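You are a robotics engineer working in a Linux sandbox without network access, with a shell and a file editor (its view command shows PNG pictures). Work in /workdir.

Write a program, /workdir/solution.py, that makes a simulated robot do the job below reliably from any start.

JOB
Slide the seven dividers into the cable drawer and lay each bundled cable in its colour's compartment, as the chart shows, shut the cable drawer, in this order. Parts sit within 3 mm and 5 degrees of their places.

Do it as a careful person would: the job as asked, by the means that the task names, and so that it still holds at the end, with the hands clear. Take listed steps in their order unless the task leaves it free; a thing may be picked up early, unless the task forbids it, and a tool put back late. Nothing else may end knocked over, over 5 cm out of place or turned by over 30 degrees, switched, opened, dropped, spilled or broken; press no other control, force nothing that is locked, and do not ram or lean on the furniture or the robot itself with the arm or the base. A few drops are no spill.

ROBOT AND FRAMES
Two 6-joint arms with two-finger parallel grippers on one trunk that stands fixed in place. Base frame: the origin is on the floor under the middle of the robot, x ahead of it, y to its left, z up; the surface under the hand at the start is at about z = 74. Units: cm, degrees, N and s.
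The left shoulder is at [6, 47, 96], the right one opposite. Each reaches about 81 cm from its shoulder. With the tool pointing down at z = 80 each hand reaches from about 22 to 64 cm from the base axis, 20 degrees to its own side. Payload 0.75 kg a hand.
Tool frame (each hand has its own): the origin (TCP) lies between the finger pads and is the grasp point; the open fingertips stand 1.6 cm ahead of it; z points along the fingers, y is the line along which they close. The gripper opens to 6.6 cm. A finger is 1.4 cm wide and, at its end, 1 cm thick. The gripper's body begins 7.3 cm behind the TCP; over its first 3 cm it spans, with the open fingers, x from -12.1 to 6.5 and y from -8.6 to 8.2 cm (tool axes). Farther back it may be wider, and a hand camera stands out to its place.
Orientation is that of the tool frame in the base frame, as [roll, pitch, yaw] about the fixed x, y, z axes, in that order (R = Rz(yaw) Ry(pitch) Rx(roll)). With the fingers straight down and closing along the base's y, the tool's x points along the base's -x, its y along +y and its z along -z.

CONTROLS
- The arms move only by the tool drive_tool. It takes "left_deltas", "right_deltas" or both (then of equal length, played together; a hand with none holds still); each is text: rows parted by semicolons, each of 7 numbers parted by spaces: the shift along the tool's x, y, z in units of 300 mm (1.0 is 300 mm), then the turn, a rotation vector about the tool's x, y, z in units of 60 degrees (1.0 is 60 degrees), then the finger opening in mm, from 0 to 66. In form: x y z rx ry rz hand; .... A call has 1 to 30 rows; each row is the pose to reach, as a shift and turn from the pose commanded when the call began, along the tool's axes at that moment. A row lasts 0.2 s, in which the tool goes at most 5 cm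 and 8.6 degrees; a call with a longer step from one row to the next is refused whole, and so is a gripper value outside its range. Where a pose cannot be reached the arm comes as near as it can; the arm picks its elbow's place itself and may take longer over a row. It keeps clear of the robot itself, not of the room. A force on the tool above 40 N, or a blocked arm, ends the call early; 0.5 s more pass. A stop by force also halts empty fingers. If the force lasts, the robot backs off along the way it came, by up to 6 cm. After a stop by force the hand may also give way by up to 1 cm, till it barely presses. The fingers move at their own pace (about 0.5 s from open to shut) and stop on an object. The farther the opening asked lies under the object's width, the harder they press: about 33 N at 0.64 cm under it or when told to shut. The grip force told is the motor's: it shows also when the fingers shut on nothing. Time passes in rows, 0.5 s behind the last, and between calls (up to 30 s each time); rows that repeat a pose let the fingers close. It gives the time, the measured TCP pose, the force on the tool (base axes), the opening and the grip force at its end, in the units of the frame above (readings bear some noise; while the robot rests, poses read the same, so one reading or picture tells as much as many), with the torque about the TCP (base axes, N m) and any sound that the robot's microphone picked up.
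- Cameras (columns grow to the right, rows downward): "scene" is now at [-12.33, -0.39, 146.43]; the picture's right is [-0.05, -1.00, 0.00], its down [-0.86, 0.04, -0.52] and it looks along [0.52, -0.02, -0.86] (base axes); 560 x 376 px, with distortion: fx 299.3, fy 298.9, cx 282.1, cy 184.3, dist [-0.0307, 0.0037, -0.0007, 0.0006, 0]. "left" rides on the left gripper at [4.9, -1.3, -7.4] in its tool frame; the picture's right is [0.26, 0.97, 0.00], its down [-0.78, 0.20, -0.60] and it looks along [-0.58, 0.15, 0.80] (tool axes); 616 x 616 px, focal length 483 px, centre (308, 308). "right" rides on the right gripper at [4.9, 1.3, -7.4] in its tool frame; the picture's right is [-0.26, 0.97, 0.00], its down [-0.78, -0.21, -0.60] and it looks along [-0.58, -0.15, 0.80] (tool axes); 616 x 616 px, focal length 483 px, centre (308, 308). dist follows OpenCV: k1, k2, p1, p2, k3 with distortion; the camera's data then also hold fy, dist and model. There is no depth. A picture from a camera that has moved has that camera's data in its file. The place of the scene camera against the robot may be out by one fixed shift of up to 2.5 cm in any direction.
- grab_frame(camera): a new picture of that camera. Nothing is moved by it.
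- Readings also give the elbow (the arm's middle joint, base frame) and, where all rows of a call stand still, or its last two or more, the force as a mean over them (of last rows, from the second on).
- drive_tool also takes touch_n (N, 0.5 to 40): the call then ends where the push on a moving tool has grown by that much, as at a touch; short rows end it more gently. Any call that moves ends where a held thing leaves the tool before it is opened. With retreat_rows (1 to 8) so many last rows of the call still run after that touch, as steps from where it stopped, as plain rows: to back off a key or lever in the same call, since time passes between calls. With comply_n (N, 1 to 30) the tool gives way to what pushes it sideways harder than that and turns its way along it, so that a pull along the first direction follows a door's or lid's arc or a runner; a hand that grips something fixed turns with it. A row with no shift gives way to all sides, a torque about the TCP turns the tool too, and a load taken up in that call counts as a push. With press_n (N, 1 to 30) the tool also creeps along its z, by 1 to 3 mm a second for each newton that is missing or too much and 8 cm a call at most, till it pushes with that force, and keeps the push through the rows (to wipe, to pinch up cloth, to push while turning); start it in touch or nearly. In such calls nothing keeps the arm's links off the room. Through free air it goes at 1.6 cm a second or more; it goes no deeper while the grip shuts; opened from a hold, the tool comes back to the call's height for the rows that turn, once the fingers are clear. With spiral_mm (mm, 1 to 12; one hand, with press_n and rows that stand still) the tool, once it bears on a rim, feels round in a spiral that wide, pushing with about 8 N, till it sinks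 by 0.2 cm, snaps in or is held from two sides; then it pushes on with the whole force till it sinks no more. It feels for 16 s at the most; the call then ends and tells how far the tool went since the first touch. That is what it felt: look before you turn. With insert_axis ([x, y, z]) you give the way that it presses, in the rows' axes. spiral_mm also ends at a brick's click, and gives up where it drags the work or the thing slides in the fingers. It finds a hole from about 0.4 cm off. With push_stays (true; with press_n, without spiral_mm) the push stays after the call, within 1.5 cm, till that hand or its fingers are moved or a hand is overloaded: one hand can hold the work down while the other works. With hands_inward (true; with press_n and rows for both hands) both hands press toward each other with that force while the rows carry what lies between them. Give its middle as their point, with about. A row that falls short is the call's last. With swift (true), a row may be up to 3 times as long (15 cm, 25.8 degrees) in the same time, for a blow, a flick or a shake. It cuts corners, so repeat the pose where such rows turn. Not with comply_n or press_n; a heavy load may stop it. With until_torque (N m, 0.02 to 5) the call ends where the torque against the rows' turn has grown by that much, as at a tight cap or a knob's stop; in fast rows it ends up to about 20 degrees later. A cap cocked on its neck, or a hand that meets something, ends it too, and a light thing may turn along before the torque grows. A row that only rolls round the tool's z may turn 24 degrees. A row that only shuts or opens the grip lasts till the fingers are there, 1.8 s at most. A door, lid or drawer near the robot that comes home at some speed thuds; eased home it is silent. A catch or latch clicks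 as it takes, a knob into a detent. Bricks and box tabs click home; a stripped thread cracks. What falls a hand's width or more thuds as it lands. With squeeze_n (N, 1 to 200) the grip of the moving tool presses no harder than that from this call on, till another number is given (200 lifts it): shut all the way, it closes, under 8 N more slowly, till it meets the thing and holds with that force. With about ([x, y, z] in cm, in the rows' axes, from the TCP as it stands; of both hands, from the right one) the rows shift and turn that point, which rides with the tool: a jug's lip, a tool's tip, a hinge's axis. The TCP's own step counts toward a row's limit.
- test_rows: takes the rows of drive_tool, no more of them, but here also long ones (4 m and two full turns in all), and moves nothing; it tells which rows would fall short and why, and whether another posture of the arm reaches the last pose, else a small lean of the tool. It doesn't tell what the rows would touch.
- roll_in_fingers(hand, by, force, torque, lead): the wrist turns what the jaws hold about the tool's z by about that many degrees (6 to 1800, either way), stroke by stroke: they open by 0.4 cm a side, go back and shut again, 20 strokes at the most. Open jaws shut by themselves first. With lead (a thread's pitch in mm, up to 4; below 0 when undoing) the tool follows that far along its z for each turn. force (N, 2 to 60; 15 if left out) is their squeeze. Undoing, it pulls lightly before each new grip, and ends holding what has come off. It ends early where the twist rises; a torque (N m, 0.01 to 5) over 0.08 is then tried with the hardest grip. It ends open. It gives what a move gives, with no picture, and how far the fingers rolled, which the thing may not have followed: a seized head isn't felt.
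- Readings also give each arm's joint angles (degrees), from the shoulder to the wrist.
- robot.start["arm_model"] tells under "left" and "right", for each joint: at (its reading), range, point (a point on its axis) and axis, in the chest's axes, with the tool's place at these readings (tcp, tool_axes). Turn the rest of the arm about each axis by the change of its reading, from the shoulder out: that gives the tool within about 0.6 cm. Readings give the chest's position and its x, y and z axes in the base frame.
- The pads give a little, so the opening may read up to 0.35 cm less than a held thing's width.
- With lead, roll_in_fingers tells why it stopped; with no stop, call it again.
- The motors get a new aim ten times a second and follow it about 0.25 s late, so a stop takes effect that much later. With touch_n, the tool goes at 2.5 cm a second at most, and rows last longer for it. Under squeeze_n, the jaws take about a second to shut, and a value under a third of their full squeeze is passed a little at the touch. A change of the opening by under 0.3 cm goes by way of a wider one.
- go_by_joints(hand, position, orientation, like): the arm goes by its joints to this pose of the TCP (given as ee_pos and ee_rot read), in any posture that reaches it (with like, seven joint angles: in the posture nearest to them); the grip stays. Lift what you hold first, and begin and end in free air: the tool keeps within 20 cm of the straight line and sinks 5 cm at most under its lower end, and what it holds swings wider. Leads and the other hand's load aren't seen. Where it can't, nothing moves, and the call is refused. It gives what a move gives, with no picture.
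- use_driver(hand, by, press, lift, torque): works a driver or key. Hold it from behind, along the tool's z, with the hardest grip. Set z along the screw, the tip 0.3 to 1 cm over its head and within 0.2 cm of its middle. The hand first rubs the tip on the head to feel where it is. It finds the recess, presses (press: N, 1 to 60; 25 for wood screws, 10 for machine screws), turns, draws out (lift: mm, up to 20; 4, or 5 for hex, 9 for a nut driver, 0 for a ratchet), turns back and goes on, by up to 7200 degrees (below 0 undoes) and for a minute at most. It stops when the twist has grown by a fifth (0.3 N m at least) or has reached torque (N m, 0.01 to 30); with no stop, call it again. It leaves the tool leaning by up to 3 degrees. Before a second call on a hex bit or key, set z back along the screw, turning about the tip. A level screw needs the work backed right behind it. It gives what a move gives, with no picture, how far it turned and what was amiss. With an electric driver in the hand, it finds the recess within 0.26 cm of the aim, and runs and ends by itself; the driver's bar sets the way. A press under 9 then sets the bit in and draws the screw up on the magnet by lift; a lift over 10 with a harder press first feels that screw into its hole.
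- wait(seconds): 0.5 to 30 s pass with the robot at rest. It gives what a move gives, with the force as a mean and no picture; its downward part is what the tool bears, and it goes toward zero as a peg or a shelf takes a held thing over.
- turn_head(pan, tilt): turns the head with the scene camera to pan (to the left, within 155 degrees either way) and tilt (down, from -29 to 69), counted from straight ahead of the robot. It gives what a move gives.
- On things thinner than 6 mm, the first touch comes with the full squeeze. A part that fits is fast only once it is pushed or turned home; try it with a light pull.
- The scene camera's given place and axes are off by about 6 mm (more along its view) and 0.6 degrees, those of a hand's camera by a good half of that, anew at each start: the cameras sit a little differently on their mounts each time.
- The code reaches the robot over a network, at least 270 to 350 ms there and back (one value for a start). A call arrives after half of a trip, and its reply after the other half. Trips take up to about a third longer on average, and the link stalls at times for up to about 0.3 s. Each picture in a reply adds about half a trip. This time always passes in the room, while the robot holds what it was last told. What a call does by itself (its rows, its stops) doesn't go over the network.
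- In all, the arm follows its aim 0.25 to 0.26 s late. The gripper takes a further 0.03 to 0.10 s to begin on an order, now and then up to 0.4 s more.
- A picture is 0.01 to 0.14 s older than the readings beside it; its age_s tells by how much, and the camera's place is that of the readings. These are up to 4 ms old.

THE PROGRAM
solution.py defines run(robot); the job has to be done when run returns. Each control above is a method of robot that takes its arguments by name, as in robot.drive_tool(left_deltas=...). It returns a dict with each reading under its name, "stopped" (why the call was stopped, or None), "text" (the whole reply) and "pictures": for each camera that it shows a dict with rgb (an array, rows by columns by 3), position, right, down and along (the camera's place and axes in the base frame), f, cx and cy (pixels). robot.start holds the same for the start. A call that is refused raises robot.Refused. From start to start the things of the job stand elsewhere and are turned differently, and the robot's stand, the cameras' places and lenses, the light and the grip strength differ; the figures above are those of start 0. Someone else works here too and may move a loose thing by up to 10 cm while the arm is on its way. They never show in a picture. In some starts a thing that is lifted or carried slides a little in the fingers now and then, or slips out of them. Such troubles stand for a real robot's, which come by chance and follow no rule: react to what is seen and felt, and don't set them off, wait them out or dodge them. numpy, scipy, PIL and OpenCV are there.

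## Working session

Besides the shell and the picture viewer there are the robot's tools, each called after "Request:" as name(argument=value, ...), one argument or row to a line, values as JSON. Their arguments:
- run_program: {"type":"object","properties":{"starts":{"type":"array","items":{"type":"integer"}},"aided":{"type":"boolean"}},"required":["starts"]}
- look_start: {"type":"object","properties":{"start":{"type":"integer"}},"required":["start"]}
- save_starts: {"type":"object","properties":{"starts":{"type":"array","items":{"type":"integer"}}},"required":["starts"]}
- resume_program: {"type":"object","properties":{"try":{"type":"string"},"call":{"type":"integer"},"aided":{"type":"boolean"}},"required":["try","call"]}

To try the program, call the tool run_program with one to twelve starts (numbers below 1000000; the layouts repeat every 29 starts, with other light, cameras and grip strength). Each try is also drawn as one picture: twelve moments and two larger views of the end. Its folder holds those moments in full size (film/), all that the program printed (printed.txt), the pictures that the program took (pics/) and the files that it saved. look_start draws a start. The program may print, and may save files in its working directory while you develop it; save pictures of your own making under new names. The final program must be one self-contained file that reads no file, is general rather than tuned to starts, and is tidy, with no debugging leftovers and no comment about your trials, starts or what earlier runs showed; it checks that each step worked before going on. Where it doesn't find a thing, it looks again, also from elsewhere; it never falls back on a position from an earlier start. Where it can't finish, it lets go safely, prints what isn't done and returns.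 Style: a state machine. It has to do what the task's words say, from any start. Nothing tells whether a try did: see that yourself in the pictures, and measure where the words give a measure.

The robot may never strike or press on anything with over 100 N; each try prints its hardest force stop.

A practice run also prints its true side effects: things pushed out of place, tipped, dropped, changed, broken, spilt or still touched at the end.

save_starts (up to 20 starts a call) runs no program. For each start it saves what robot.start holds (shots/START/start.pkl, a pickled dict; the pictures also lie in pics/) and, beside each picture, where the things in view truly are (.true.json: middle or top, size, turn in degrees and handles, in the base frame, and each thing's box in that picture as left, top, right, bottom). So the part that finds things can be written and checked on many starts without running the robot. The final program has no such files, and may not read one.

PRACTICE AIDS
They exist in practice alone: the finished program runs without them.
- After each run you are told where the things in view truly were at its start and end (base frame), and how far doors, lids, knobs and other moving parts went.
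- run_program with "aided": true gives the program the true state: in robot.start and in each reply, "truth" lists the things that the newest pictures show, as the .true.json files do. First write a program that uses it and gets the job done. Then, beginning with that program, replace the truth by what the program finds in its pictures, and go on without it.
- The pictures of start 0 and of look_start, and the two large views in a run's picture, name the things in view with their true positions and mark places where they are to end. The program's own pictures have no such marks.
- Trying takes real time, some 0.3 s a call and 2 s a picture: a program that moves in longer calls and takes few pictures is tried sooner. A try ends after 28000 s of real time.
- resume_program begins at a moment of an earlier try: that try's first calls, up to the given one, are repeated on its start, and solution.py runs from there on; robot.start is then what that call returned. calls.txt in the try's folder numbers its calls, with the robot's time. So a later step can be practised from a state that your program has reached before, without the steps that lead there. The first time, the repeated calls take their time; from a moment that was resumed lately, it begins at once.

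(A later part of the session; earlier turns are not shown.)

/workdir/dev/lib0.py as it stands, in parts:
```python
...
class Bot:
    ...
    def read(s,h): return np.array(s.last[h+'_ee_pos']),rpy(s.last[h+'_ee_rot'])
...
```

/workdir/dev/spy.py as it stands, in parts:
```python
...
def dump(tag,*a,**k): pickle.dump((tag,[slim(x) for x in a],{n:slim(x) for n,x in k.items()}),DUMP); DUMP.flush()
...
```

```bash
cd /workdir && cat src/j_job.py | sed -n 1,380p
```

```text
# ------------------------------------------------------------------ the job

HEAD_POSES = ((0, 50), (18, 54), (-18, 54), (0, 60))
MOST_SETBACKS, MOST_KNOCKS, MOST_ROUNDS = 18, 4, 120

# Views of the drawer for calibrating the left arm: (point looked at, yaws, leans, distance).
CALIBRATION_VIEWS = (((0, 10, 2), (-50, -40, -30), (30, 20, 10), 44),
                     ((0, 14, 2), (10, 0, -10, -20), (20, 30, 10), 36),
                     ((0, 18, 2), (-15, -25, -40), (8, 18, 30), 28),
                     ((2, 14, 2), (-55, -45), (22, 30, 40), 28),
                     ((2, 17, 2), (-25, -35, -45), (38, 30), 22),
                     ((2, 8, 2), (0, -12, -24, -36, -48), (30, 40), 25))


class Job:
    """The state machine.  Each state is a method that returns the next state, or None at the end."""

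    def __init__(self, robot):
        self.robot, self.room = robot, Room()
        self.arms = [Arm(robot, side, self.room) for side in ('left', 'right')]
        self.room.put('table', np.eye(4), [TABLE])
        self.room.put('stand', np.eye(4), STAND)
        self.room.put('unseen', np.eye(4), [box(20, 50, -70, 70, 0, 82), box(50, 90, -70, 70, 0, 84)])
        self.open_drawer = self.head_error = self.order = self.table = self.rack = None
        self.uncalibrated, self.depth, self.pushes, self.is_shut = list(self.arms), 0.0, 0, False
        self.slots, self.filled, self.cables, self.laid, self.blocked = list(range(7)), [], {}, [], []
        self.arm = self.groove = self.colour = self.spot = self.stray = self.last_seen = self.sighted = self.way = None
        self.rounds, self.setbacks, self.misses, self.tries = 0, 0, collections.Counter(), 0
        self.stray_waits, self.gentle_grips, self.false_cables = False, {}, []

    def run(self):
        state = self.survey
        while state:
            log(state.__name__, self.robot.n, self.robot.t)  #dbg
            try:
                state = state()
            except Exception as trouble:
                print(f'{state.__name__}: {trouble}')
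                log('SETBACK', state.__name__, trouble, self.robot.n); save_state(self); note_bug(trouble)  #dbg
                self.setbacks += 1
                self.misses[self.colour] += 1
                state = self.recover if self.setbacks < MOST_SETBACKS + 3 else None
        self.report()

    def report(self):
        undone = [f'the divider of groove {k + 1}' for k in range(7) if k not in self.filled]
        undone += [f'the {colour} cable' for colour in COLOURS if colour not in self.laid]
        undone += [] if self.is_shut else ['shutting the drawer']
        print('Not done: ' + ', '.join(undone) if undone else 'Done.')

    # What is known of the room

    @property
    def drawer(self):
        return self.open_drawer @ pose([self.depth, 0, 0])

    def furniture(self):
        """The drawer and its cabinet, as things that hide others."""
        return [(self.drawer, DRAWER_SOLIDS + [HANDLE]), (self.open_drawer, [CABINET, CHART])]

    def refresh_room(self):
        self.room.remove('unseen')
        for name, (T, solids) in zip(('drawer', 'cabinet'), self.furniture()):
            self.room.put(name, T, solids)
        self.room.put('dividers', self.drawer, divider_solids(self.filled))
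        if self.rack is not None:
            self.room.put('rack', self.rack, rack_solids(self.slots))
        self.room.put('stray', self.stray, [] if self.stray is None else [DIVIDER_BOX])
        for colour in COLOURS:
            self.room.remove(colour)
        for colour, cable in self.cables.items():
            self.room.put(colour, cable, [CABLE_BOX])

    def other(self, arm):
        return self.arms[1 - self.arms.index(arm)]

    def holder(self):
        return next((arm for arm in self.arms if arm.held is not None), None)

    def engage(self, arm):
        """Make this the working arm; the other one gets out of its way."""
        self.other(arm).park()
        self.arm = arm
        return arm

    def head_picture(self, pan, tilt):
        self.robot.turn_head(pan=pan, tilt=tilt)
        picture = Picture(self.robot.grab_frame(camera='scene')['pictures']['scene'])
        if self.head_error is not None:
            picture.camera = picture.camera @ self.head_error
        picture.table = table_tone([picture])
        dump('scene', picture)  #dbg
        return picture

    def sight_drawer(self, picture):
        """The drawer's pose as a hand's picture shows it, or None; notes it if the drawer has slid."""
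        for slide in (0.4, 2.5, 8):
            drawer = track_drawer(picture, self.drawer, self.filled, slide)
            if drawer is not None:
                depth = (inverse(self.open_drawer) @ drawer)[0, 3]
                self.depth = depth if depth > 0.45 else 0.0
                self.refresh_room()
                return drawer
        return None

    def sight_open_drawer(self, picture):
        drawer = self.sight_drawer(picture)
        if self.depth > 0:
            raise Setback('the drawer is not fully open')
        return drawer

    # Finding things

    def survey(self):
        """Look over the table from the head, from one head pose after another until all is found."""
        for arm in sorted(self.arms, key=lambda a: a is not self.arm):
            arm.park()
        self.cables = {}
        for pan, tilt in HEAD_POSES:
            picture = self.head_picture(pan, tilt)
            if self.find_drawer(picture) and self.find_loose_things(picture):
                return self.calibrate if self.uncalibrated else self.choose
        if len(self.filled) < 7:
            raise Setback('not everything is in sight')
        return self.choose if self.cables or self.holder() else self.find_cable

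    def find_drawer(self, picture):
        if self.open_drawer is None:
            found = locate_drawer(picture)
            if found is None:
                return False
            self.open_drawer, self.head_error = found[0], inverse(picture.camera) @ found[1]
            picture.camera = found[1]
        depth = depth_of(picture, self.open_drawer)
        if depth is not None and max(depth, self.depth - depth) > 1.2:
            self.depth = depth if depth > 1.2 else 0.0
        self.order = self.order or read_chart(picture, self.open_drawer)
        return self.order is not None

    def find_loose_things(self, picture):
        """Note the rack and the cables that show.  Returns whether all that the next steps need has been found."""
        rack = locate_rack(picture, self.slots, self.furniture())
        if rack is not None and (self.rack is None or np.abs(rack - self.rack)[:2, [0, 3]].dot([14, 1]).max() > 1.5):
            self.rack = rack
        self.table = self.note_cables(picture, [46, 0], 27, 68, [(arm.pose, hand_solids(arm.gap)) for arm in self.arms])
        return rack is not None or not self.slots if len(self.filled) < 7 else not self.missing_colours()

    def note_cables(self, picture, middle, half_x, half_y, hiding=()):
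        """Note the missing cables that show on this part of the table.  Returns the part's outline."""
        known = [(T, [CABLE_BOX]) for T in (*self.cables.values(), *self.false_cables)]
        plan = Plan(picture, pose([*middle, CABLE_Z]), half_x, half_y, 0.3, [*self.furniture(), *known, *hiding])
        outline = plan.keep_to_table()
        self.cables.update(find_cables(plan, self.missing_colours()))
        self.refresh_room()
        return outline

    def missing_colours(self):
        """The colours of the cables whose place is not known."""
        held = [self.colour] if len(self.filled) == 7 and self.holder() else []
        return [colour for colour in COLOURS if colour not in (*self.laid, *self.cables, *held)]

    def calibrate(self):
        """Learn where an arm's hand and camera truly are by looking at the drawer from several postures."""
        arm, pictures = self.engage(self.uncalibrated[0]), []
        for target, yaws, leans, distance in CALIBRATION_VIEWS:
            attitudes = [attitude(yaw * arm.sign, lean) for yaw in yaws for lean in leans]
            q = arm.viewpoint(apply(self.drawer, np.multiply(target, [1, arm.sign, 1])), attitudes, distance)
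            if q is not None:
                arm.travel(q, OPEN)
                pictures.append(arm.look())
        mount = fit_mount(pictures, arm.mount, arm.gap) if pictures else None
        if mount is None:
            raise Setback(f'the {arm.side} camera does not show its fingers')
        arm.mount = mount
        dump('calibrate', arm.side, mount, arm.gap, self.drawer, *pictures)  #dbg
        for _ in range(2):
            sightings = []
            for picture in pictures:
                picture.mask_fingers(mount, arm.gap)
                fit = fit_drawer(picture, inverse(arm.pose_at(picture.joints) @ mount) @ self.drawer, self.order)
                sightings += [(picture.joints, self.drawer @ inverse(fit.T))] if fit else []
            errors = arm.calibrate(sightings) if len(sightings) >= 3 else np.zeros(0)
            log('  calibrated', len(pictures), errors, arm.offsets, arm.shift)  #dbg
        if (errors < 0.5).sum() < 3:
            raise Setback(f'the {arm.side} camera does not show the drawer well enough')
        for picture, (T, solids) in itertools.product(pictures, self.furniture()):
            picture.mask(T, solids)
        arm.table_tone = table_tone(pictures, self.drawer[:2, 3] - [8, 0], 16, 45)
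        self.uncalibrated.remove(arm)
        self.room.put('stand', pose(arm.shift), STAND)
        return self.calibrate if self.uncalibrated else self.choose

    def choose(self):
        """Go on with the first step of the job that is not done."""
        self.refresh_room()
        self.rounds += 1
        if self.rounds > MOST_ROUNDS or sum(arm.knocks for arm in self.arms) > MOST_KNOCKS:
            return self.give_up
        holder = self.holder()
        if holder is None and len(self.filled) + len(self.slots) < 7 and not (self.slots and self.stray_waits):
            return self.find_stray
        if self.depth > 0 and not self.blocked and len(self.laid) < len(COLOURS):
            return self.reopen
        if holder is not None:
            self.arm = holder
            return self.lay_cable if len(self.filled) == 7 else self.carry_divider
        if len(self.filled) < 7:
            return self.take_divider
        if len(self.laid) < len(COLOURS):
            return self.take_cable if self.cables else self.survey
        return self.shut

    def nearest_arms(self, T):
        return sorted(self.arms, key=lambda arm: -arm.sign * T[1, 3])

    def pick_plan(self, plans, colour=None):
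        """The first of these plans; after setbacks a later one, so that the same thing is not tried over and over."""
        plans = list(itertools.islice(plans, 1 + self.misses[colour] // 2))
        return plans[-1] if plans else None

    # Dividers

    def empty_grooves(self):
        return [groove for groove in range(7) if groove not in self.filled]

    def fitting_grips(self, arm):
        """The grips with which this arm can fill some empty groove, those for the leftmost first.

        A groove is reached for, with a grip near the divider's end, only if neither arm gets there otherwise."""
        def reaches(hand, grips):
            return (grip for grip in grips if fitting_posture(hand, self.drawer, groove, inverse(grip), 42) is not None)

        for groove in self.empty_grooves():
            yield from reaches(arm, FITTING_GRIPS)
            if all(next(reaches(hand, FITTING_GRIPS), None) is None for hand in self.arms):
                yield from reaches(arm, REACHING_GRIPS)

    def divider_plans(self, dividers, arms, movable, way=STRAIGHT_UP):
        """Ways to take a divider, which is given in each pose that it may be faced in: (arm, pose, grip, posture).

        Those that may brush the movable things come last."""
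        for ignore, arm in itertools.product(((), movable), arms):
            face_grips = [*itertools.islice(self.fitting_grips(arm), 2), *PLAIN_GRIPS]
            holds = [(divider, grip) for grip in face_grips for divider in dividers if (divider @ grip)[2, 2] < -0.55]
            holds += [hold for pair in zip(*([(d, grip) for grip in cross_grips(d)] for d in dividers[:2])) for hold in pair]
            for divider, grip in holds:
                q = taking_posture(arm, divider, grip, way, ignore)
                if q is not None:
                    yield arm, divider, grip, q

    def sight_rack(self, picture):
        """Correct the rack's pose by a hand's picture.  Returns the pose of its first divider."""
        seen = first_in_rack(picture, self.rack, self.slots)
        rack, score = fit_rack(picture, self.rack, self.slots, 24 if seen is None else 4, self.furniture())
        log('  rack', self.slots[0], to_vector(inverse(self.rack) @ rack)[[0, 1, 5]], round(float(score), 2))  #dbg
        if not self.misses and (seen is None or (score > 0.55 and np.linalg.norm((rack - self.rack)[:3, 3]) > 2.5)):
            raise Setback('the rack is not where it was')
        if seen is None and score > 0.55:
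            seen = first_in_rack(picture, rack, self.slots)
            self.rack = self.rack if seen is None else rack
        divider = self.rack @ in_slot(self.slots[0])
        if seen is not None:
            self.rack, divider = shifted(self.rack, (seen - divider)[:3, 3]), seen
        self.refresh_room()
        return divider

    def take_divider(self):
        """Find the leftmost divider in the rack and close on it; if it is not there twice, count it as a stray."""
        divider = self.rack @ in_slot(self.slots[0])
        arms = self.nearest_arms(divider)
        arm = self.engage(next(self.divider_plans([divider], arms, ['stray']), arms)[0])
        arm.travel(side_view(arm, divider, self.misses[None]), OPEN)
        plan = self.pick_plan(self.divider_plans([self.sight_rack(arm.look())], [arm], ['stray']))
        if plan is None:
            raise Setback('the next divider is out of reach')
        try:
            take_divider(*plan)
        except Setback:
            if self.misses:
                self.last_seen = self.rack @ in_slot(self.slots.pop(0))
            raise
        self.slots.pop(0)
        self.way = STRAIGHT_UP
        return self.lift_divider

    def lift_divider(self):
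        self.tries, self.stray_waits = 0, False
        self.refresh_room()
        self.arm.move(*(shifted(self.arm.pose, shift) for shift in self.way), step=1.0, touching=True)
        return self.survey if self.depth > 0 else self.carry_divider

    def look_down_on(self, point):
        """Pictures of a place on the table from several sides, by the hand that gets the most of them."""
        sides = ((-60, -45, -30), (60, 45, 30), (0, -15, 15))
        views = {arm: [q for yaws in sides for q in [arm.viewpoint(point, [
            attitude(yaw - 11 * arm.sign, lean) for yaw in yaws for lean in (0, -10, 10, 20, 30)], 30)] if q is not None]
            for arm in self.nearest_arms(pose(point))}
        arm, pictures = self.engage(max(views, key=lambda a: len(views[a]))), []
        for q in views[arm]:
            arm.travel(q, OPEN)
            pictures.append(arm.look())
        return pictures

    def stray_places(self):
        """Where to look for a missing divider: where it was last seen, where the head sees spare wood, and elsewhere."""
        yield self.last_seen
        for arm in self.arms:
            arm.park()
        picture = self.head_picture(*HEAD_POSES[0])
        picture.free &= picture.outline_of(np.c_[self.table, np.full(len(self.table), TABLE_Z)])
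        yield search_divider([picture], pose([45, 0, TABLE_Z + 2]), 60, *self.known_things())[0]
        yield from (self.rack, self.drawer @ pose([0, 12, 0]), self.drawer @ pose([0, -12, 0]))

    def known_things(self):
        """All that may hide a stray divider, and those of these things that could be taken for one."""
        wooden = [(self.rack, rack_solids(self.slots)[1:]), (self.drawer, divider_solids(self.filled)), (self.open_drawer, [CHART])]
        return wooden + self.furniture() + [(self.rack, [RACK_BLOCK])], wooden

    def find_stray(self):
        """Search for a divider that is neither in the rack nor in a groove."""
        self.stray = None
        for place in self.stray_places():
            place = level(place, TABLE_Z + 2)
            self.room.put('stray', place, [box(-8, 8, -8, 8, 0, 6)])
            pictures = self.look_down_on(place[:3, 3])
            self.stray = find_stray_divider(pictures, place, *self.known_things()) if len(pictures) > 1 else None
            if self.stray is not None:
                log('  STRAY', self.robot.n, self.stray[:3, 3], eul(self.stray), 'true', true_stray(self.arm, self.stray))  #dbg
                self.last_seen = self.stray
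                return self.take_stray
        self.stray_waits = True
        raise Setback('a divider is missing')

    def take_stray(self):
        """Take hold of the stray divider; if the fingers find no room round it, empty the rack or move the drawer first."""
        self.refresh_room()
        self.way = self.room.way_out(apply(self.stray, box_points(DIVIDER_BOX, 1.0)), ('stray', 'table', 'rack', *COLOURS))
        faced, arms = [self.stray @ flip for flip in FLIPS], self.nearest_arms(self.stray)
        plan = None if self.way is None else self.pick_plan(self.divider_plans(faced, arms, COLOURS, self.way))
        if plan is None:
            self.stray_waits = True
            if self.slots:
                return self.choose
            if self.stray[0, 3] < self.drawer[0, 3] + PANEL_X + 3:
                self.draw_out() if self.depth > 4 else self.slide(8.0)
            raise Setback('the fingers find no room round the dropped divider')
        log('  stray grip', plan[0].side, to_vector(plan[2]), width_in(plan[2]), self.way.ravel())  #dbg
        self.engage(plan[0])
        take_divider(*plan)
        self.stray = None
        return self.lift_divider

    def carry_divider(self):
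        """Take the held divider to an empty groove if the hand and its grip suit one, else pass it on.

        If that gets nowhere, put it down, to take it up afresh."""
        arm = self.arm
        self.tries += 1 if see_held_divider(arm, arm.look()) else 2
        if self.tries > 5:
            return self.put_aside
        for self.groove in self.empty_grooves() if suits_fitting(arm.held) else []:
            q = fitting_posture(arm, self.drawer, self.groove, arm.held, 40 - 3 * self.tries)
            if q is not None:
                self.engage(arm).travel(q)
                return self.fit_divider
        return self.hand_over

    def hand_over(self):
        """Hold the divider out across the middle; the other hand takes it by a free edge."""
        giver, taker = self.arm, self.other(self.arm)
        grip = next(self.fitting_grips(taker), PLAIN_GRIPS[0])
        meetings = ((giving, place, giver.posture_for([giving, giving @ pose([0, 0, -7])], 1.5))
                    for giving, place in handovers(giver, taker, grip, self.open_drawer[0, 3] - 21))
        meeting = self.pick_plan((giving, place, q) for giving, place, q in meetings if q is not None and
                                 taking_posture(taker, place, grip) is not None and side_view(taker, place) is not None)
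        if meeting is None:
            raise Setback('the hands cannot meet')
        giving, place, q = meeting
        faced = inverse(giver.held) @ inverse(giving) @ place
        log('  pass', giver.side, place[:3, 3], eul(place), q)  #dbg
```

```bash
cd /workdir && cat src/j_job.py | sed -n 380,720p
```

```text
        log('  pass', giver.side, place[:3, 3], eul(place), q)  #dbg
        giver.travel(q)
        see_held_divider(giver, giver.look())
        giver.move(place @ inverse(giver.held @ faced))
        divider = giver.pose @ giver.held @ faced
        self.room.put('given', divider, [DIVIDER_BOX])
        self.room.put('hand', giver.pose, hand_solids(giver.gap))
        self.arm = taker
        taker.travel(side_view(taker, divider), OPEN)
        divider = sight_divider(taker, divider, WIDE_SEARCH, [1, 1, 1, 2, 2, 2])
        self.room.put('given', divider, [DIVIDER_BOX])
        take_divider(taker, divider, grip, taking_posture(taker, divider, grip))
        self.arm = giver
        giver.let_go(giver.gap + 1.5)
        giver.move(giver.pose @ pose([0, 0, -3]), giver.pose @ pose([0, 0, -7]))
        self.room.put('hand', taker.pose, hand_solids(taker.gap))
        self.engage(taker)
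        self.room.remove('hand')
        self.room.remove('given')
        return self.carry_divider

    def fit_divider(self):
        if self.sight_open_drawer(self.arm.look()) is None and self.misses[self.colour] % 2 == 0:
            raise Setback('the drawer does not show where it was')
        Insertion(self.arm, self.drawer, self.groove, self.filled).run()
        return self.leave_divider

    def leave_divider(self):
        arm = self.arm
        self.last_seen = arm.pose @ arm.held
        arm.let_go(2.0)
        self.room.put('dividers', self.drawer, divider_solids(self.filled + [self.groove]))
        arm.move(arm.pose @ pose([0, 0, -1.5]), shifted(arm.pose, [-2, 0, 5]), touching=True)
        return self.check_divider

    def look_into_drawer(self, y, height=11):
        """A picture by the working hand from above the drawer's front, about this far to the left in it."""
        arm = self.arm
        views = (self.drawer @ pose([-7 - k / 2, y + arm.sign * k / 2, height], attitude(-arm.sign * k, lean))
                 for k in range(0, 20, 2) for lean in (20, 30))
        arm.travel(next((q for q in (arm.posture_for([T], 2, gap=OPEN) for T in views) if q is not None), None), OPEN)
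        return arm.look()

    def check_divider(self):
        """See that the divider stands on the floor in its groove; if two views show it high, press it home."""
        arm, groove, high = self.arm, self.groove, []
        for offset, height in ((6.5, 11), (5, 13), (8, 11), (-3, 12)):
            picture = self.look_into_drawer(np.clip(groove_y(groove) + arm.sign * offset, -23, 23), height)
            drawer = self.sight_drawer(picture)
            self.room.put('dividers', self.drawer, divider_solids(self.filled + [groove]))
            feet = None if drawer is None else seat_of(picture, drawer, groove, self.filled)
            log('  DIVIDER', groove, arm.side, feet, 'true', true_divider(arm, groove))  #dbg
            if feet is not None and feet.max() < 0.25:
                self.filled.append(groove)
                self.misses.clear()
                return self.choose
            high += [] if feet is None else [feet]
            if len(high) == 2:
                return self.press_home(drawer, np.mean(high, axis=0))
        raise Setback('the divider does not show in its groove')

    def press_home(self, drawer, feet):
        """Take the divider in its groove again, by the first grip that reaches, and push it down level."""
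        self.tries += 1
        slope = math.degrees((feet[0] - feet[1]) / DIVIDER[0])
        arm, divider = self.arm, drawer @ in_groove(self.groove, 0, feet.mean()) @ pose(rotation=turn('y', slope))
        for grip in (FITTING_GRIPS[1], *REACHING_GRIPS) if self.tries < 8 else ():
            q = arm.posture_for([divider @ grip @ STAND_OFF, divider @ grip], -0.3, gap=opening_for(grip))
            if q is not None:
                take_divider(arm, divider, grip, q)
                arm.move(drawer @ in_groove(self.groove, -0.4, -0.4) @ inverse(arm.held), step=0.3, touching=True)
                return self.leave_divider
        raise Setback('the divider does not go down to the floor')

    # Cables

    def compartment(self, colour, drawer=None):
        return (self.drawer if drawer is None else drawer) @ in_compartment(self.order.index(colour))

    def direct_plan(self, colour, cable, room=ROOMY):
        """How one arm can take this cable straight to its compartment: (arm, grip, picking); or None."""
        if colour not in self.gentle_grips:
            self.gentle_grips[colour] = laying_grips(self.nearest_arms(self.compartment(colour)), self.compartment(colour))
        options = ((arm, grip, picking(arm, cable, grip, colour, room)) for arm, grip in self.gentle_grips[colour])
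        return self.pick_plan((option for option in options if option[2]), colour)

    def free_spots(self):
        """Places on the table where a cable would lie well clear of all else, the most central first."""
        outline = box_points(CABLE_BOX, 1.0)
        for y in (0, 4, -4, 8, -8, 12, -12, 17, -17, 22, -22, 28, -28):
            for back, yaw in ((21, 0), (24, 0), (22, 45), (22, -45), (21, 90), (26, 90)):
                spot = pose([self.open_drawer[0, 3] - back, y, CABLE_Z], turn('z', yaw))
                points = apply(spot, outline)
                if (self.room.clearance(points, ('table',)) > 1.5 and
                        min(cv2.pointPolygonTest(self.table, tuple(p), True) for p in points[:, :2]) > 2):
                    yield spot

    def relay_plan(self, colour, room):
        """How a cable can be moved to a place from which it gets to its compartment: (arm, grip, picking, place); or None."""
        cable = self.cables[colour]
        grips = [(arm, cable_grip(arm, lean, roll)) for roll in (0, 6, 12, 16) for arm in self.nearest_arms(cable)
                 for lean in (15, 5, 25, 35, 44)]
        options = ((arm, grip, picking(arm, cable, grip, colour, room)) for arm, grip in grips)
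        picks = list(itertools.islice((option for option in options if option[2]), 6))
        self.room.remove(colour)
        try:
            for spot in self.free_spots() if picks else []:
                if self.depth > 0 or self.direct_plan(colour, spot):
                    for (arm, grip, pick), faced in itertools.product(picks, (spot, spot @ END_FOR_END)):
                        if laying(arm, faced, inverse(grip), TABLE_DROPS):
                            return arm, grip, pick, faced
            return None
        finally:
            self.refresh_room()

    def cable_plan(self, *rooms):
        """A way to go on with the cables, or None; one that keeps giving trouble waits for the others."""
        for troublesome, room in itertools.product((False, True), rooms):
            waiting = [colour for colour in self.order if colour in self.cables and (self.misses[colour] > 2) == troublesome]
            for colour in [] if self.blocked else waiting:
                plan = self.direct_plan(colour, self.cables[colour], room)
                if plan:
                    return colour, *plan, None
            for colour in waiting:
                plan = self.relay_plan(colour, room) if colour in (self.blocked or waiting) else None
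                if plan:
                    return colour, *plan
        return None

    def take_cable(self):
        """Pick up a cable: one that can go straight to its compartment if there is one, else one to move nearer."""
        plan = self.cable_plan(ROOMY, CLOSE) if self.depth > 4 else self.cable_plan(ROOMY)
        if plan is None and self.depth < 12 and self.pushes < 4 and self.cable_plan(WITHOUT_DRAWER):
            return self.make_room
        plan = plan or self.cable_plan(CLOSE, BRUSHING)
        if plan is None:
            self.blocked = []
            raise Setback('no cable can be reached')
        colour, arm, grip, (q, guess, opening, way), self.spot = plan
        log('  plan', colour, arm.side, to_vector(grip)[[0, 2]], grip[:3, 2], opening, 'spot', None if self.spot is None else self.spot[:2, 3])  #dbg
        self.colour = colour
        self.engage(arm).travel(q, opening)
        cable = sight_cable(arm, guess, colour, self.furniture())
        if cable is None:
            self.false_cables += [guess] if self.misses[colour] % 2 else []
            raise Setback(f'the {colour} cable is not where it was')
        if self.cables[colour] is self.sighted:
            cable, leeway = cable @ pose([(inverse(cable) @ guess)[0, 3] / 2, 0, 0]), 1.3
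        else:
            leeway = 0.3 if self.room.clearance(apply(cable @ grip, hand_points(opening)), (colour, 'table')) < 0.6 else 1.3
        self.cables[colour] = self.sighted = cable
        off = to_vector(inverse(guess) @ cable)
        if np.linalg.norm(off[:3]) > leeway or abs(off[5]) > 10 or not arm.postures(cable @ grip):
            return self.choose
        del self.cables[colour]
        self.refresh_room()
        take_cable(arm, cable, grip)
        arm.move(*(shifted(cable @ grip, shift) for shift in way), step=1.0)
        return self.lay_cable

    def lay_cable(self):
        arm, colour = self.arm, self.colour
        place, drops = (self.compartment(colour), DRAWER_DROPS) if self.spot is None else (self.spot, TABLE_DROPS)
        plan = laying(arm, place, arm.held, drops, arm.gap, (0, 1, 2.2))
        if plan is None:
            return self.put_aside
        q, let_go, _ = plan
        self.engage(arm).travel(q)
        if self.spot is None:
            picture, believed = arm.look(), self.drawer
            picture.mask(arm.pose @ arm.held, [CABLE_BOX])
            drawer = self.sight_open_drawer(picture)
            let_go = let_go if drawer is None else drawer @ inverse(believed) @ let_go
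        log('  drop', to_vector(inverse(place) @ let_go)[:3])  #dbg
        set_down(arm, let_go)
        if self.spot is None:
            return self.check_cable
        self.cables[colour] = self.spot
        self.blocked = [other for other in self.blocked if other != colour]
        return self.choose

    def put_aside(self):
        self.put_down(self.arm)
        raise Setback('what the hand held had to be put down again')

    def put_down(self, arm):
        """Set what this hand holds level on a free part of the table or, failing that, on the cables there."""
        lean = np.clip(wrap(heading(arm.held[[0, 2], 0] * [1, -1]), 180), 0, 50)
        outline = np.r_[arm.load, hand_points(arm.gap)]
        for (height, margin, ignore), y, back, yaw in itertools.product(
                ((0.3, 1.5, ['table']), (CABLE[2], 0.5, COLOURS)), range(0, 40, 4), (21, 25, 17), (0, -45, 45, -90)):
            hand = pose([self.open_drawer[0, 3] - back, arm.sign * y, 0], attitude(arm.sign * yaw, lean))
            hand[2, 3] = TABLE_Z + height - apply(hand, outline)[:, 2].min()
            on_table = min(cv2.pointPolygonTest(self.table, tuple(p), True) for p in apply(hand, arm.load)[:, :2]) > 2
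            q = arm.posture_for([shifted(hand, [0, 0, 5]), hand], margin, ignore=ignore) if on_table else None
            if q is not None:
                self.last_seen = hand @ arm.held
                self.engage(arm).travel(q)
                return set_down(arm, self.last_seen)
        raise Setback('there is no room to put anything down')

    def shows_laid(self, colour):
        """Whether, from one side or another, this cable shows in its compartment, lying front to back."""
        for offset, height in ((0, 11), (3, 14), (-3, 14)):
            picture = self.look_into_drawer(compartment_y(self.order.index(colour)) + offset, height)
            drawer = self.sight_drawer(picture)
            drawer = self.drawer if drawer is None else drawer
            place = self.compartment(colour, drawer)
            cable, score = fit_laid_cable(picture, place, colour, [(drawer, [FRONT_PANEL])])
            off = to_vector(inverse(place) @ cable)
            log('  CABLE', colour, self.arm.side, off[[0, 1, 5]], round(float(score), 2), 'true', true_laid(self.arm, colour))  #dbg
            if score > 0.2 and abs(off[0]) < 2.6 and abs(off[1]) < 1.6:
                return True
        return False

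    def check_cable(self):
        if not self.shows_laid(self.colour):
            raise Setback(f'the {self.colour} cable does not lie in its compartment')
        self.laid.append(self.colour)
        return self.choose

    def find_cable(self):
        """Look with the hands for the cables that the head does not see: in their compartments, then along the table."""
        self.blocked, self.false_cables = [colour for colour in self.blocked if colour in self.cables], []
        if self.depth > 0:
            return self.choose
        for colour in self.missing_colours():
            self.engage(self.nearest_arms(self.compartment(colour))[0])
            self.laid += [colour] if self.shows_laid(colour) else []
        for y in range(50, -51, -20):
            middle = [self.open_drawer[0, 3] - 20, y]
            for picture in self.look_down_on([*middle, CABLE_Z]) if self.missing_colours() else []:
                self.note_cables(picture, middle, 16, 16)
        if self.missing_colours() and not self.cables:
            raise Setback(f'the {self.missing_colours()[0]} cable is nowhere to be seen')
        return self.choose

    # The drawer

    def slide_plan(self, depth):
        return sliding([arm for arm in self.nearest_arms(self.drawer) if arm.held is None], self.open_drawer, self.depth, depth)

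    def slide(self, depth):
        """Ease the drawer to this depth, feeling for the stop at either end, and note where it gets to."""
        plan = self.slide_plan(depth)
        if plan is None:
            raise Setback('the drawer is out of reach')
        arm, q, start, end, retreat = plan
        sense = np.sign(depth - self.depth)
        onward = sense * self.open_drawer[:3, 0]
        self.engage(arm).travel(q, SHUT)
        arm.move(start, step=0.7, touching=True)
        log('  at start', to_vector(inverse(start) @ arm.pose), (arm.pose - start)[:3, 3], arm.force)  #dbg
        if abs(depth - self.depth) > 2:
            arm.move(shifted(end, -2 * onward), step=0.8, touching=True)
        arm.move(end, step=0.2, touching=True)
        for beyond in np.arange(0.33, OVERTRAVEL.get(depth, 0), 0.33):
            if arm.stopped or -arm.force @ onward > FORCE_AT_STOP:
                break
            arm.move(shifted(end, beyond * onward), step=0.15, touching=True)
            log('  felt', beyond, (arm.pose - end)[:3, 3] @ onward, arm.force)  #dbg
        short = (end - arm.pose)[:3, 3] @ onward
        log('  slid', depth, 'short', short, 'F', arm.force)  #dbg
        arm.move(*(shifted(arm.pose, shift) for shift in retreat), step=1.0, touching=True)
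        self.depth = depth if short < 0.5 else depth - sense * short
        self.refresh_room()

    def make_room(self):
        """Push the drawer part of the way in, or further, to get at cables that lie against it."""
        self.pushes += 1
        self.slide(8.0 if self.depth < 4 else 14.0)
        self.blocked = self.blocked or list(self.cables)
        return self.choose

    def draw_out(self):
        """Pull the drawer open or, from well in, most of the way.  Frees a hand for it if need be."""
        depth = 0.0 if self.depth < WELL_IN else AJAR
        if self.holder() and self.slide_plan(depth) is None:
            self.put_down(self.holder())
        self.slide(depth)

    def reopen(self):
        holder = self.holder()
        for _ in range(3):
            self.draw_out()
            if self.depth == 0:
                break
            self.arm.park()
            self.find_drawer(self.head_picture(*HEAD_POSES[0]))
            self.refresh_room()
        if self.depth > 0 or self.sight_open_drawer(self.look_into_drawer(9 * self.arm.sign)) is None:
            raise Setback('the drawer does not come fully open')
        return self.choose if self.holder() is holder else self.survey

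    def shut(self):
        self.slide(TRAVEL)
        self.arm.park()
        seen = depth_of(self.head_picture(*HEAD_POSES[0]), self.open_drawer)
        if self.depth < TRAVEL or (seen is not None and seen < TRAVEL - 1.8):
            raise Setback('the drawer stops short of shut')
        self.is_shut = True
        return None

    # Trouble

    def recover(self):
        """Get the hands free of whatever they are near, then look at everything again."""
        for arm in sorted(self.arms, key=lambda a: a is not self.arm):
            if arm.held is not None:
                self.last_seen = arm.pose @ arm.held
                arm.take(self.robot.wait(seconds=1))
            if arm.held is None or arm.gap < 0.1:
                arm.let_go(max(arm.gap, arm.opening, 1.5) if arm.gap < 1 else min(OPEN, arm.gap + LETTING_GO))
            if arm.pose[2, 3] < FLOOR_Z + 9:
                arm.back_out()
        self.room.remove('hand')
        self.room.remove('given')
        return self.survey if self.setbacks < MOST_SETBACKS else self.give_up

    def give_up(self):
        """Lay down whatever is held and stand clear."""
        for arm in sorted(self.arms, key=lambda a: a is not self.arm):
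            if arm.held is not None and arm.gap > 0.1:
                self.put_down(arm)
            arm.park()
        return None


def run(robot):
    robot = Spy(robot)  #dbg
    job = Job(robot)  #dbg
    return dev_run(job)  #dbg
    Job(robot).run()
```

```bash
cd /workdir && cat > dev/wrap.py <<'EOF'
import ast, glob, io, tokenize
W=120
for f in sorted(glob.glob('src/*.py')):
    src=open(f).read(); lines=src.split('\n')
    cands={}
    stack=[]
    toks=list(tokenize.generate_tokens(io.StringIO(src).readline))
    for i,t in enumerate(toks):
        if t.type==tokenize.OP and t.string in '([{': stack.append(t.end)
        elif t.type==tokenize.OP and t.string in ')]}': stack.pop()
        elif stack and t.type==tokenize.OP and t.string==',' and toks[i+1].start[0]==t.end[0] and toks[i+1].type!=tokenize.NL:
            cands.setdefault(t.end[0],[]).append((len(stack),1,toks[i+1].start[1],stack[-1][1]))
        elif stack and t.type==tokenize.NAME and t.string in ('for','if','and','or') and toks[i-1].type!=tokenize.NL:
            cands.setdefault(t.end[0],[]).append((len(stack),0,t.start[1],stack[-1][1]))
    out=[]
    for n,l in enumerate(lines,1):
        if len(l)>W and not l.endswith('#dbg'):
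            ok=[c for c in cands.get(n,[]) if len(l[:c[2]].rstrip())<=W and c[3]+len(l[c[2]:])<=W and c[2]-c[3]>14 and c[3]<70]
            if ok:
                c=min(ok,key=lambda c:(c[0],c[1],-c[2]))
                new=[l[:c[2]].rstrip(),' '*c[3]+l[c[2]:]]
                print(f,n); print('\n'.join(new)); out+=new; continue
            print('## LEFT',f,n); print(l)
        out.append(l)
    new='\n'.join(out)
    assert ast.dump(ast.parse(new))==ast.dump(ast.parse(src))
    import sys
    if len(sys.argv)>1: open(f,'w').write(new)
EOF
python3 dev/wrap.py
```

```text
src/c_z_room.py 24
    return HAND_BODY + [box(-0.5 - 0.37 * back, 0.5 + 0.24 * back, side * gap / 2,
                            side * (gap / 2 + 0.25 + 0.42 * back),
## LEFT src/c_z_room.py 32
    """The least distance from the points (last but one axis) to a box given as (frame, half size); negative inside it."""
## LEFT src/c_z_room.py 53
                if (np.abs(apply(frame, (low + high) / 2)) - half - np.abs(frame[:3, :3]) @ (high - low) / 2).max() < reach]
src/d_vision.py 54
        self.free = ~np.any([self.outline_of(apply(hand, finger_points(FINGER, side, gap)), 5) for side in sides],
                            axis=0)
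src/e_drawer.py 75
    seeds, hiding = [guess, *poses[np.argsort(-outline_scores(picture, poses,
                                                              edges))[:4]]], DRAWER_SOLIDS + divider_solids(filled)
## LEFT src/e_drawer.py 80
    return picture.camera @ fit.T if fit.count > 50 and fit.share > 0.62 and (np.abs(off) < [slide + 0.2, 0.6, 0.6]).all() else None
src/f_divider.py 54
    outline, creases = (apply(inverse(about), edges)
                        for edges in divider_edges(apply(inverse(guess), picture.camera[:3, 3])))
src/f_z_colour.py 35
    cells = np.stack(np.meshgrid(middle[0] + span(half_x, 0.5), middle[1] + span(half_y, 0.5), [TABLE_Z]),
                     -1).reshape(-1, 3)
src/f_z_colour.py 54
    return np.argmin([np.square((tones[..., None, :] - known) * [0.15, 1, 1]).sum(-1).min(-1)
                      for known in TONES.values()], axis=0)
## LEFT src/f_z_colour.py 115
        """Count specks of the table's tone amid this kind as part of it: a white cable takes on the hue of its place."""
## LEFT src/f_z_colour.py 121
        """The pose on the plane, within so far of its origin, at which these boxes best cover these kinds; and its score."""
src/f_zz_scene.py 54
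    bands = [[(left + width * (0.5 + 0.1185 * (k - 3.5)), top + height / 2 + rise) for rise in (-2, 0, 2)]
             for k in range(8)]
src/f_zz_scene.py 55
    misfits = np.linalg.norm(contrasts(sample(plan.rgb, bands).mean(1) / paper)[:, None] - contrasts(LABEL_COLOURS),
                             axis=2)
src/f_zz_scene.py 89
    searches = (pose_grid(span(reach, 0.25), span(reach, 0.1), [0], [0], [0], span(swing, 1.5))
                for reach, swing in ((0.5, 3), (1.5, 6)))
src/f_zz_scene.py 90
    divider, fit = max((fit_divider(picture, rack @ in_slot(slots[0]), search, [1, 1, 0.08, 1, 0.2, 4],
                                    hiding=[(rack, [RACK_BLOCK])])
## LEFT src/f_zzz_stray.py 27
        woody = (red - blue > 0.15) & (red < 0.36) & (-blue > red + np.clip(0.4 * red - 0.06, -0.02, 0.04)) & (-blue < red + 0.42)
src/f_zzz_stray.py 30
        explained = cv2.dilate((explained & (self.depths < 500)).astype(np.uint8),
                               np.ones((1 + 2 * int(0.006 * picture.f),) * 2)) > 0
## LEFT src/f_zzz_stray.py 47
            rating = rating + np.abs(facing[:, axis]) * DIVIDER.prod() / DIVIDER[axis] * (sample(self.worth, pixels) * shown).mean(1)
src/f_zzz_stray.py 55
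        poses[:, :3, :3], poses[:, :3, 3] = Rotation.from_euler('ZYX', tried[:, 3:],
                                                                degrees=True).as_matrix(), tried[:, :3]
src/f_zzz_stray.py 82
        return sum(view.rate(poses)
                   for view in views) / len(views) - 20 * np.abs(lowest - np.clip(lowest, TABLE_Z - 0.1, 82))
src/f_zzz_stray.py 84
    found = np.array([search_pose(rate, first_tries(views, near, reach, spin, random), random)
                      for spin in (8, 360) * 2])
src/g_arm.py 68
            return np.array([to_vector(inverse(self.pose_at(q)) @ camera @ inverse(self.mount))
                             for q, camera in sightings])
## LEFT src/g_arm.py 78
        """The posture next to q for this pose; given leeway, or with the wrist nearly straight, one that comes close."""
src/g_arm.py 144
            q = self.posture_for([pose(target - R @ apply(self.mount, np.array([0, -0.25, 1]) * distance), R)], 2.0,
                                 gap=OPEN)
src/g_arm.py 151
        lifted = sorted(self.postures(shifted(self.pose_at(q), [0, 0, height])),
                        key=lambda other: np.abs(other - q).max())
## LEFT src/g_arm.py 235
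        """Give the arm its aim outright.  Rows count from the last aim, which a call that ends early leaves in doubt."""
src/h_dividers.py 53
    return next((z for z in np.arange(0, 1.6, 0.1) if front.clearance(apply(in_groove(groove, 0, z), hand)) > -0.2),
                1.6)
src/h_dividers.py 175
        for ahead, z, swing, roll, pitch in itertools.product((0, 4), (86, 90, 94), *[(0, 30, 60, 90)] * 2,
                                                              (0, 20, -20)):
src/h_dividers.py 176
            place = pose([x + ahead, 0, z],
                         turn('z', -taker.sign * swing) @ turn('y', pitch) @ turn('x', -taker.sign * roll))
src/h_dividers.py 234
            self.arm.move(*(self.goal(-self.pull, z, -0.05 * self.arm.sign) for z in (4.2, 2.4)), step=0.25,
                          touching=True)
src/h_dividers.py 249
            self.arm.move(self.goal(-0.2, deepest(self.groove, self.arm.held) - 0.15, -self.aside), step=0.4,
                          touching=True)
src/h_dividers.py 252
        self.aside = np.clip(self.aside - 0.7 * caught[1], -0.25,
                             0.25) if abs(caught[1]) > 0.15 else next(self.sidesteps)
## LEFT src/i_cables.py 20
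    """How the arm can pick up a cable with this grip: (posture, the cable's pose as faced, opening, way out); or None."""
## LEFT src/i_cables.py 124
    """How the drawer can be slid between two depths: (arm, posture, first pose, last pose, shifts of retreat); or None."""
src/j_job.py 245
            holds += [hold for pair in zip(*([(d, grip) for grip in cross_grips(d)] for d in dividers[:2]))
                      for hold in pair]
src/j_job.py 296
            attitude(yaw - 11 * arm.sign, lean) for yaw in yaws for lean in (0, -10, 10, 20, 30)], 30)]
                       if q is not None]
## LEFT src/j_job.py 305
        """Where to look for a missing divider: where it was last seen, where the head sees spare wood, and elsewhere."""
src/j_job.py 316
        wooden = [(self.rack, rack_solids(self.slots)[1:]), (self.drawer, divider_solids(self.filled)),
                  (self.open_drawer, [CHART])]
## LEFT src/j_job.py 335
        """Take hold of the stray divider; if the fingers find no room round it, empty the rack or move the drawer first."""
src/j_job.py 337
        self.way = self.room.way_out(apply(self.stray, box_points(DIVIDER_BOX, 1.0)),
                                     ('stray', 'table', 'rack', *COLOURS))
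src/j_job.py 462
            self.gentle_grips[colour] = laying_grips(self.nearest_arms(self.compartment(colour)),
                                                     self.compartment(colour))
## LEFT src/j_job.py 478
        """How a cable can be moved to a place from which it gets to its compartment: (arm, grip, picking, place); or None."""
src/j_job.py 498
            waiting = [colour for colour in self.order if colour in self.cables
                       and (self.misses[colour] > 2) == troublesome]
src/j_job.py 529
            leeway = 0.3 if self.room.clearance(apply(cable @ grip, hand_points(opening)),
                                                (colour, 'table')) < 0.6 else 1.3
## LEFT src/j_job.py 602
        """Look with the hands for the cables that the head does not see: in their compartments, then along the table."""
src/j_job.py 620
        return sliding([arm for arm in self.nearest_arms(self.drawer) if arm.held is None], self.open_drawer,
                       self.depth, depth)
```

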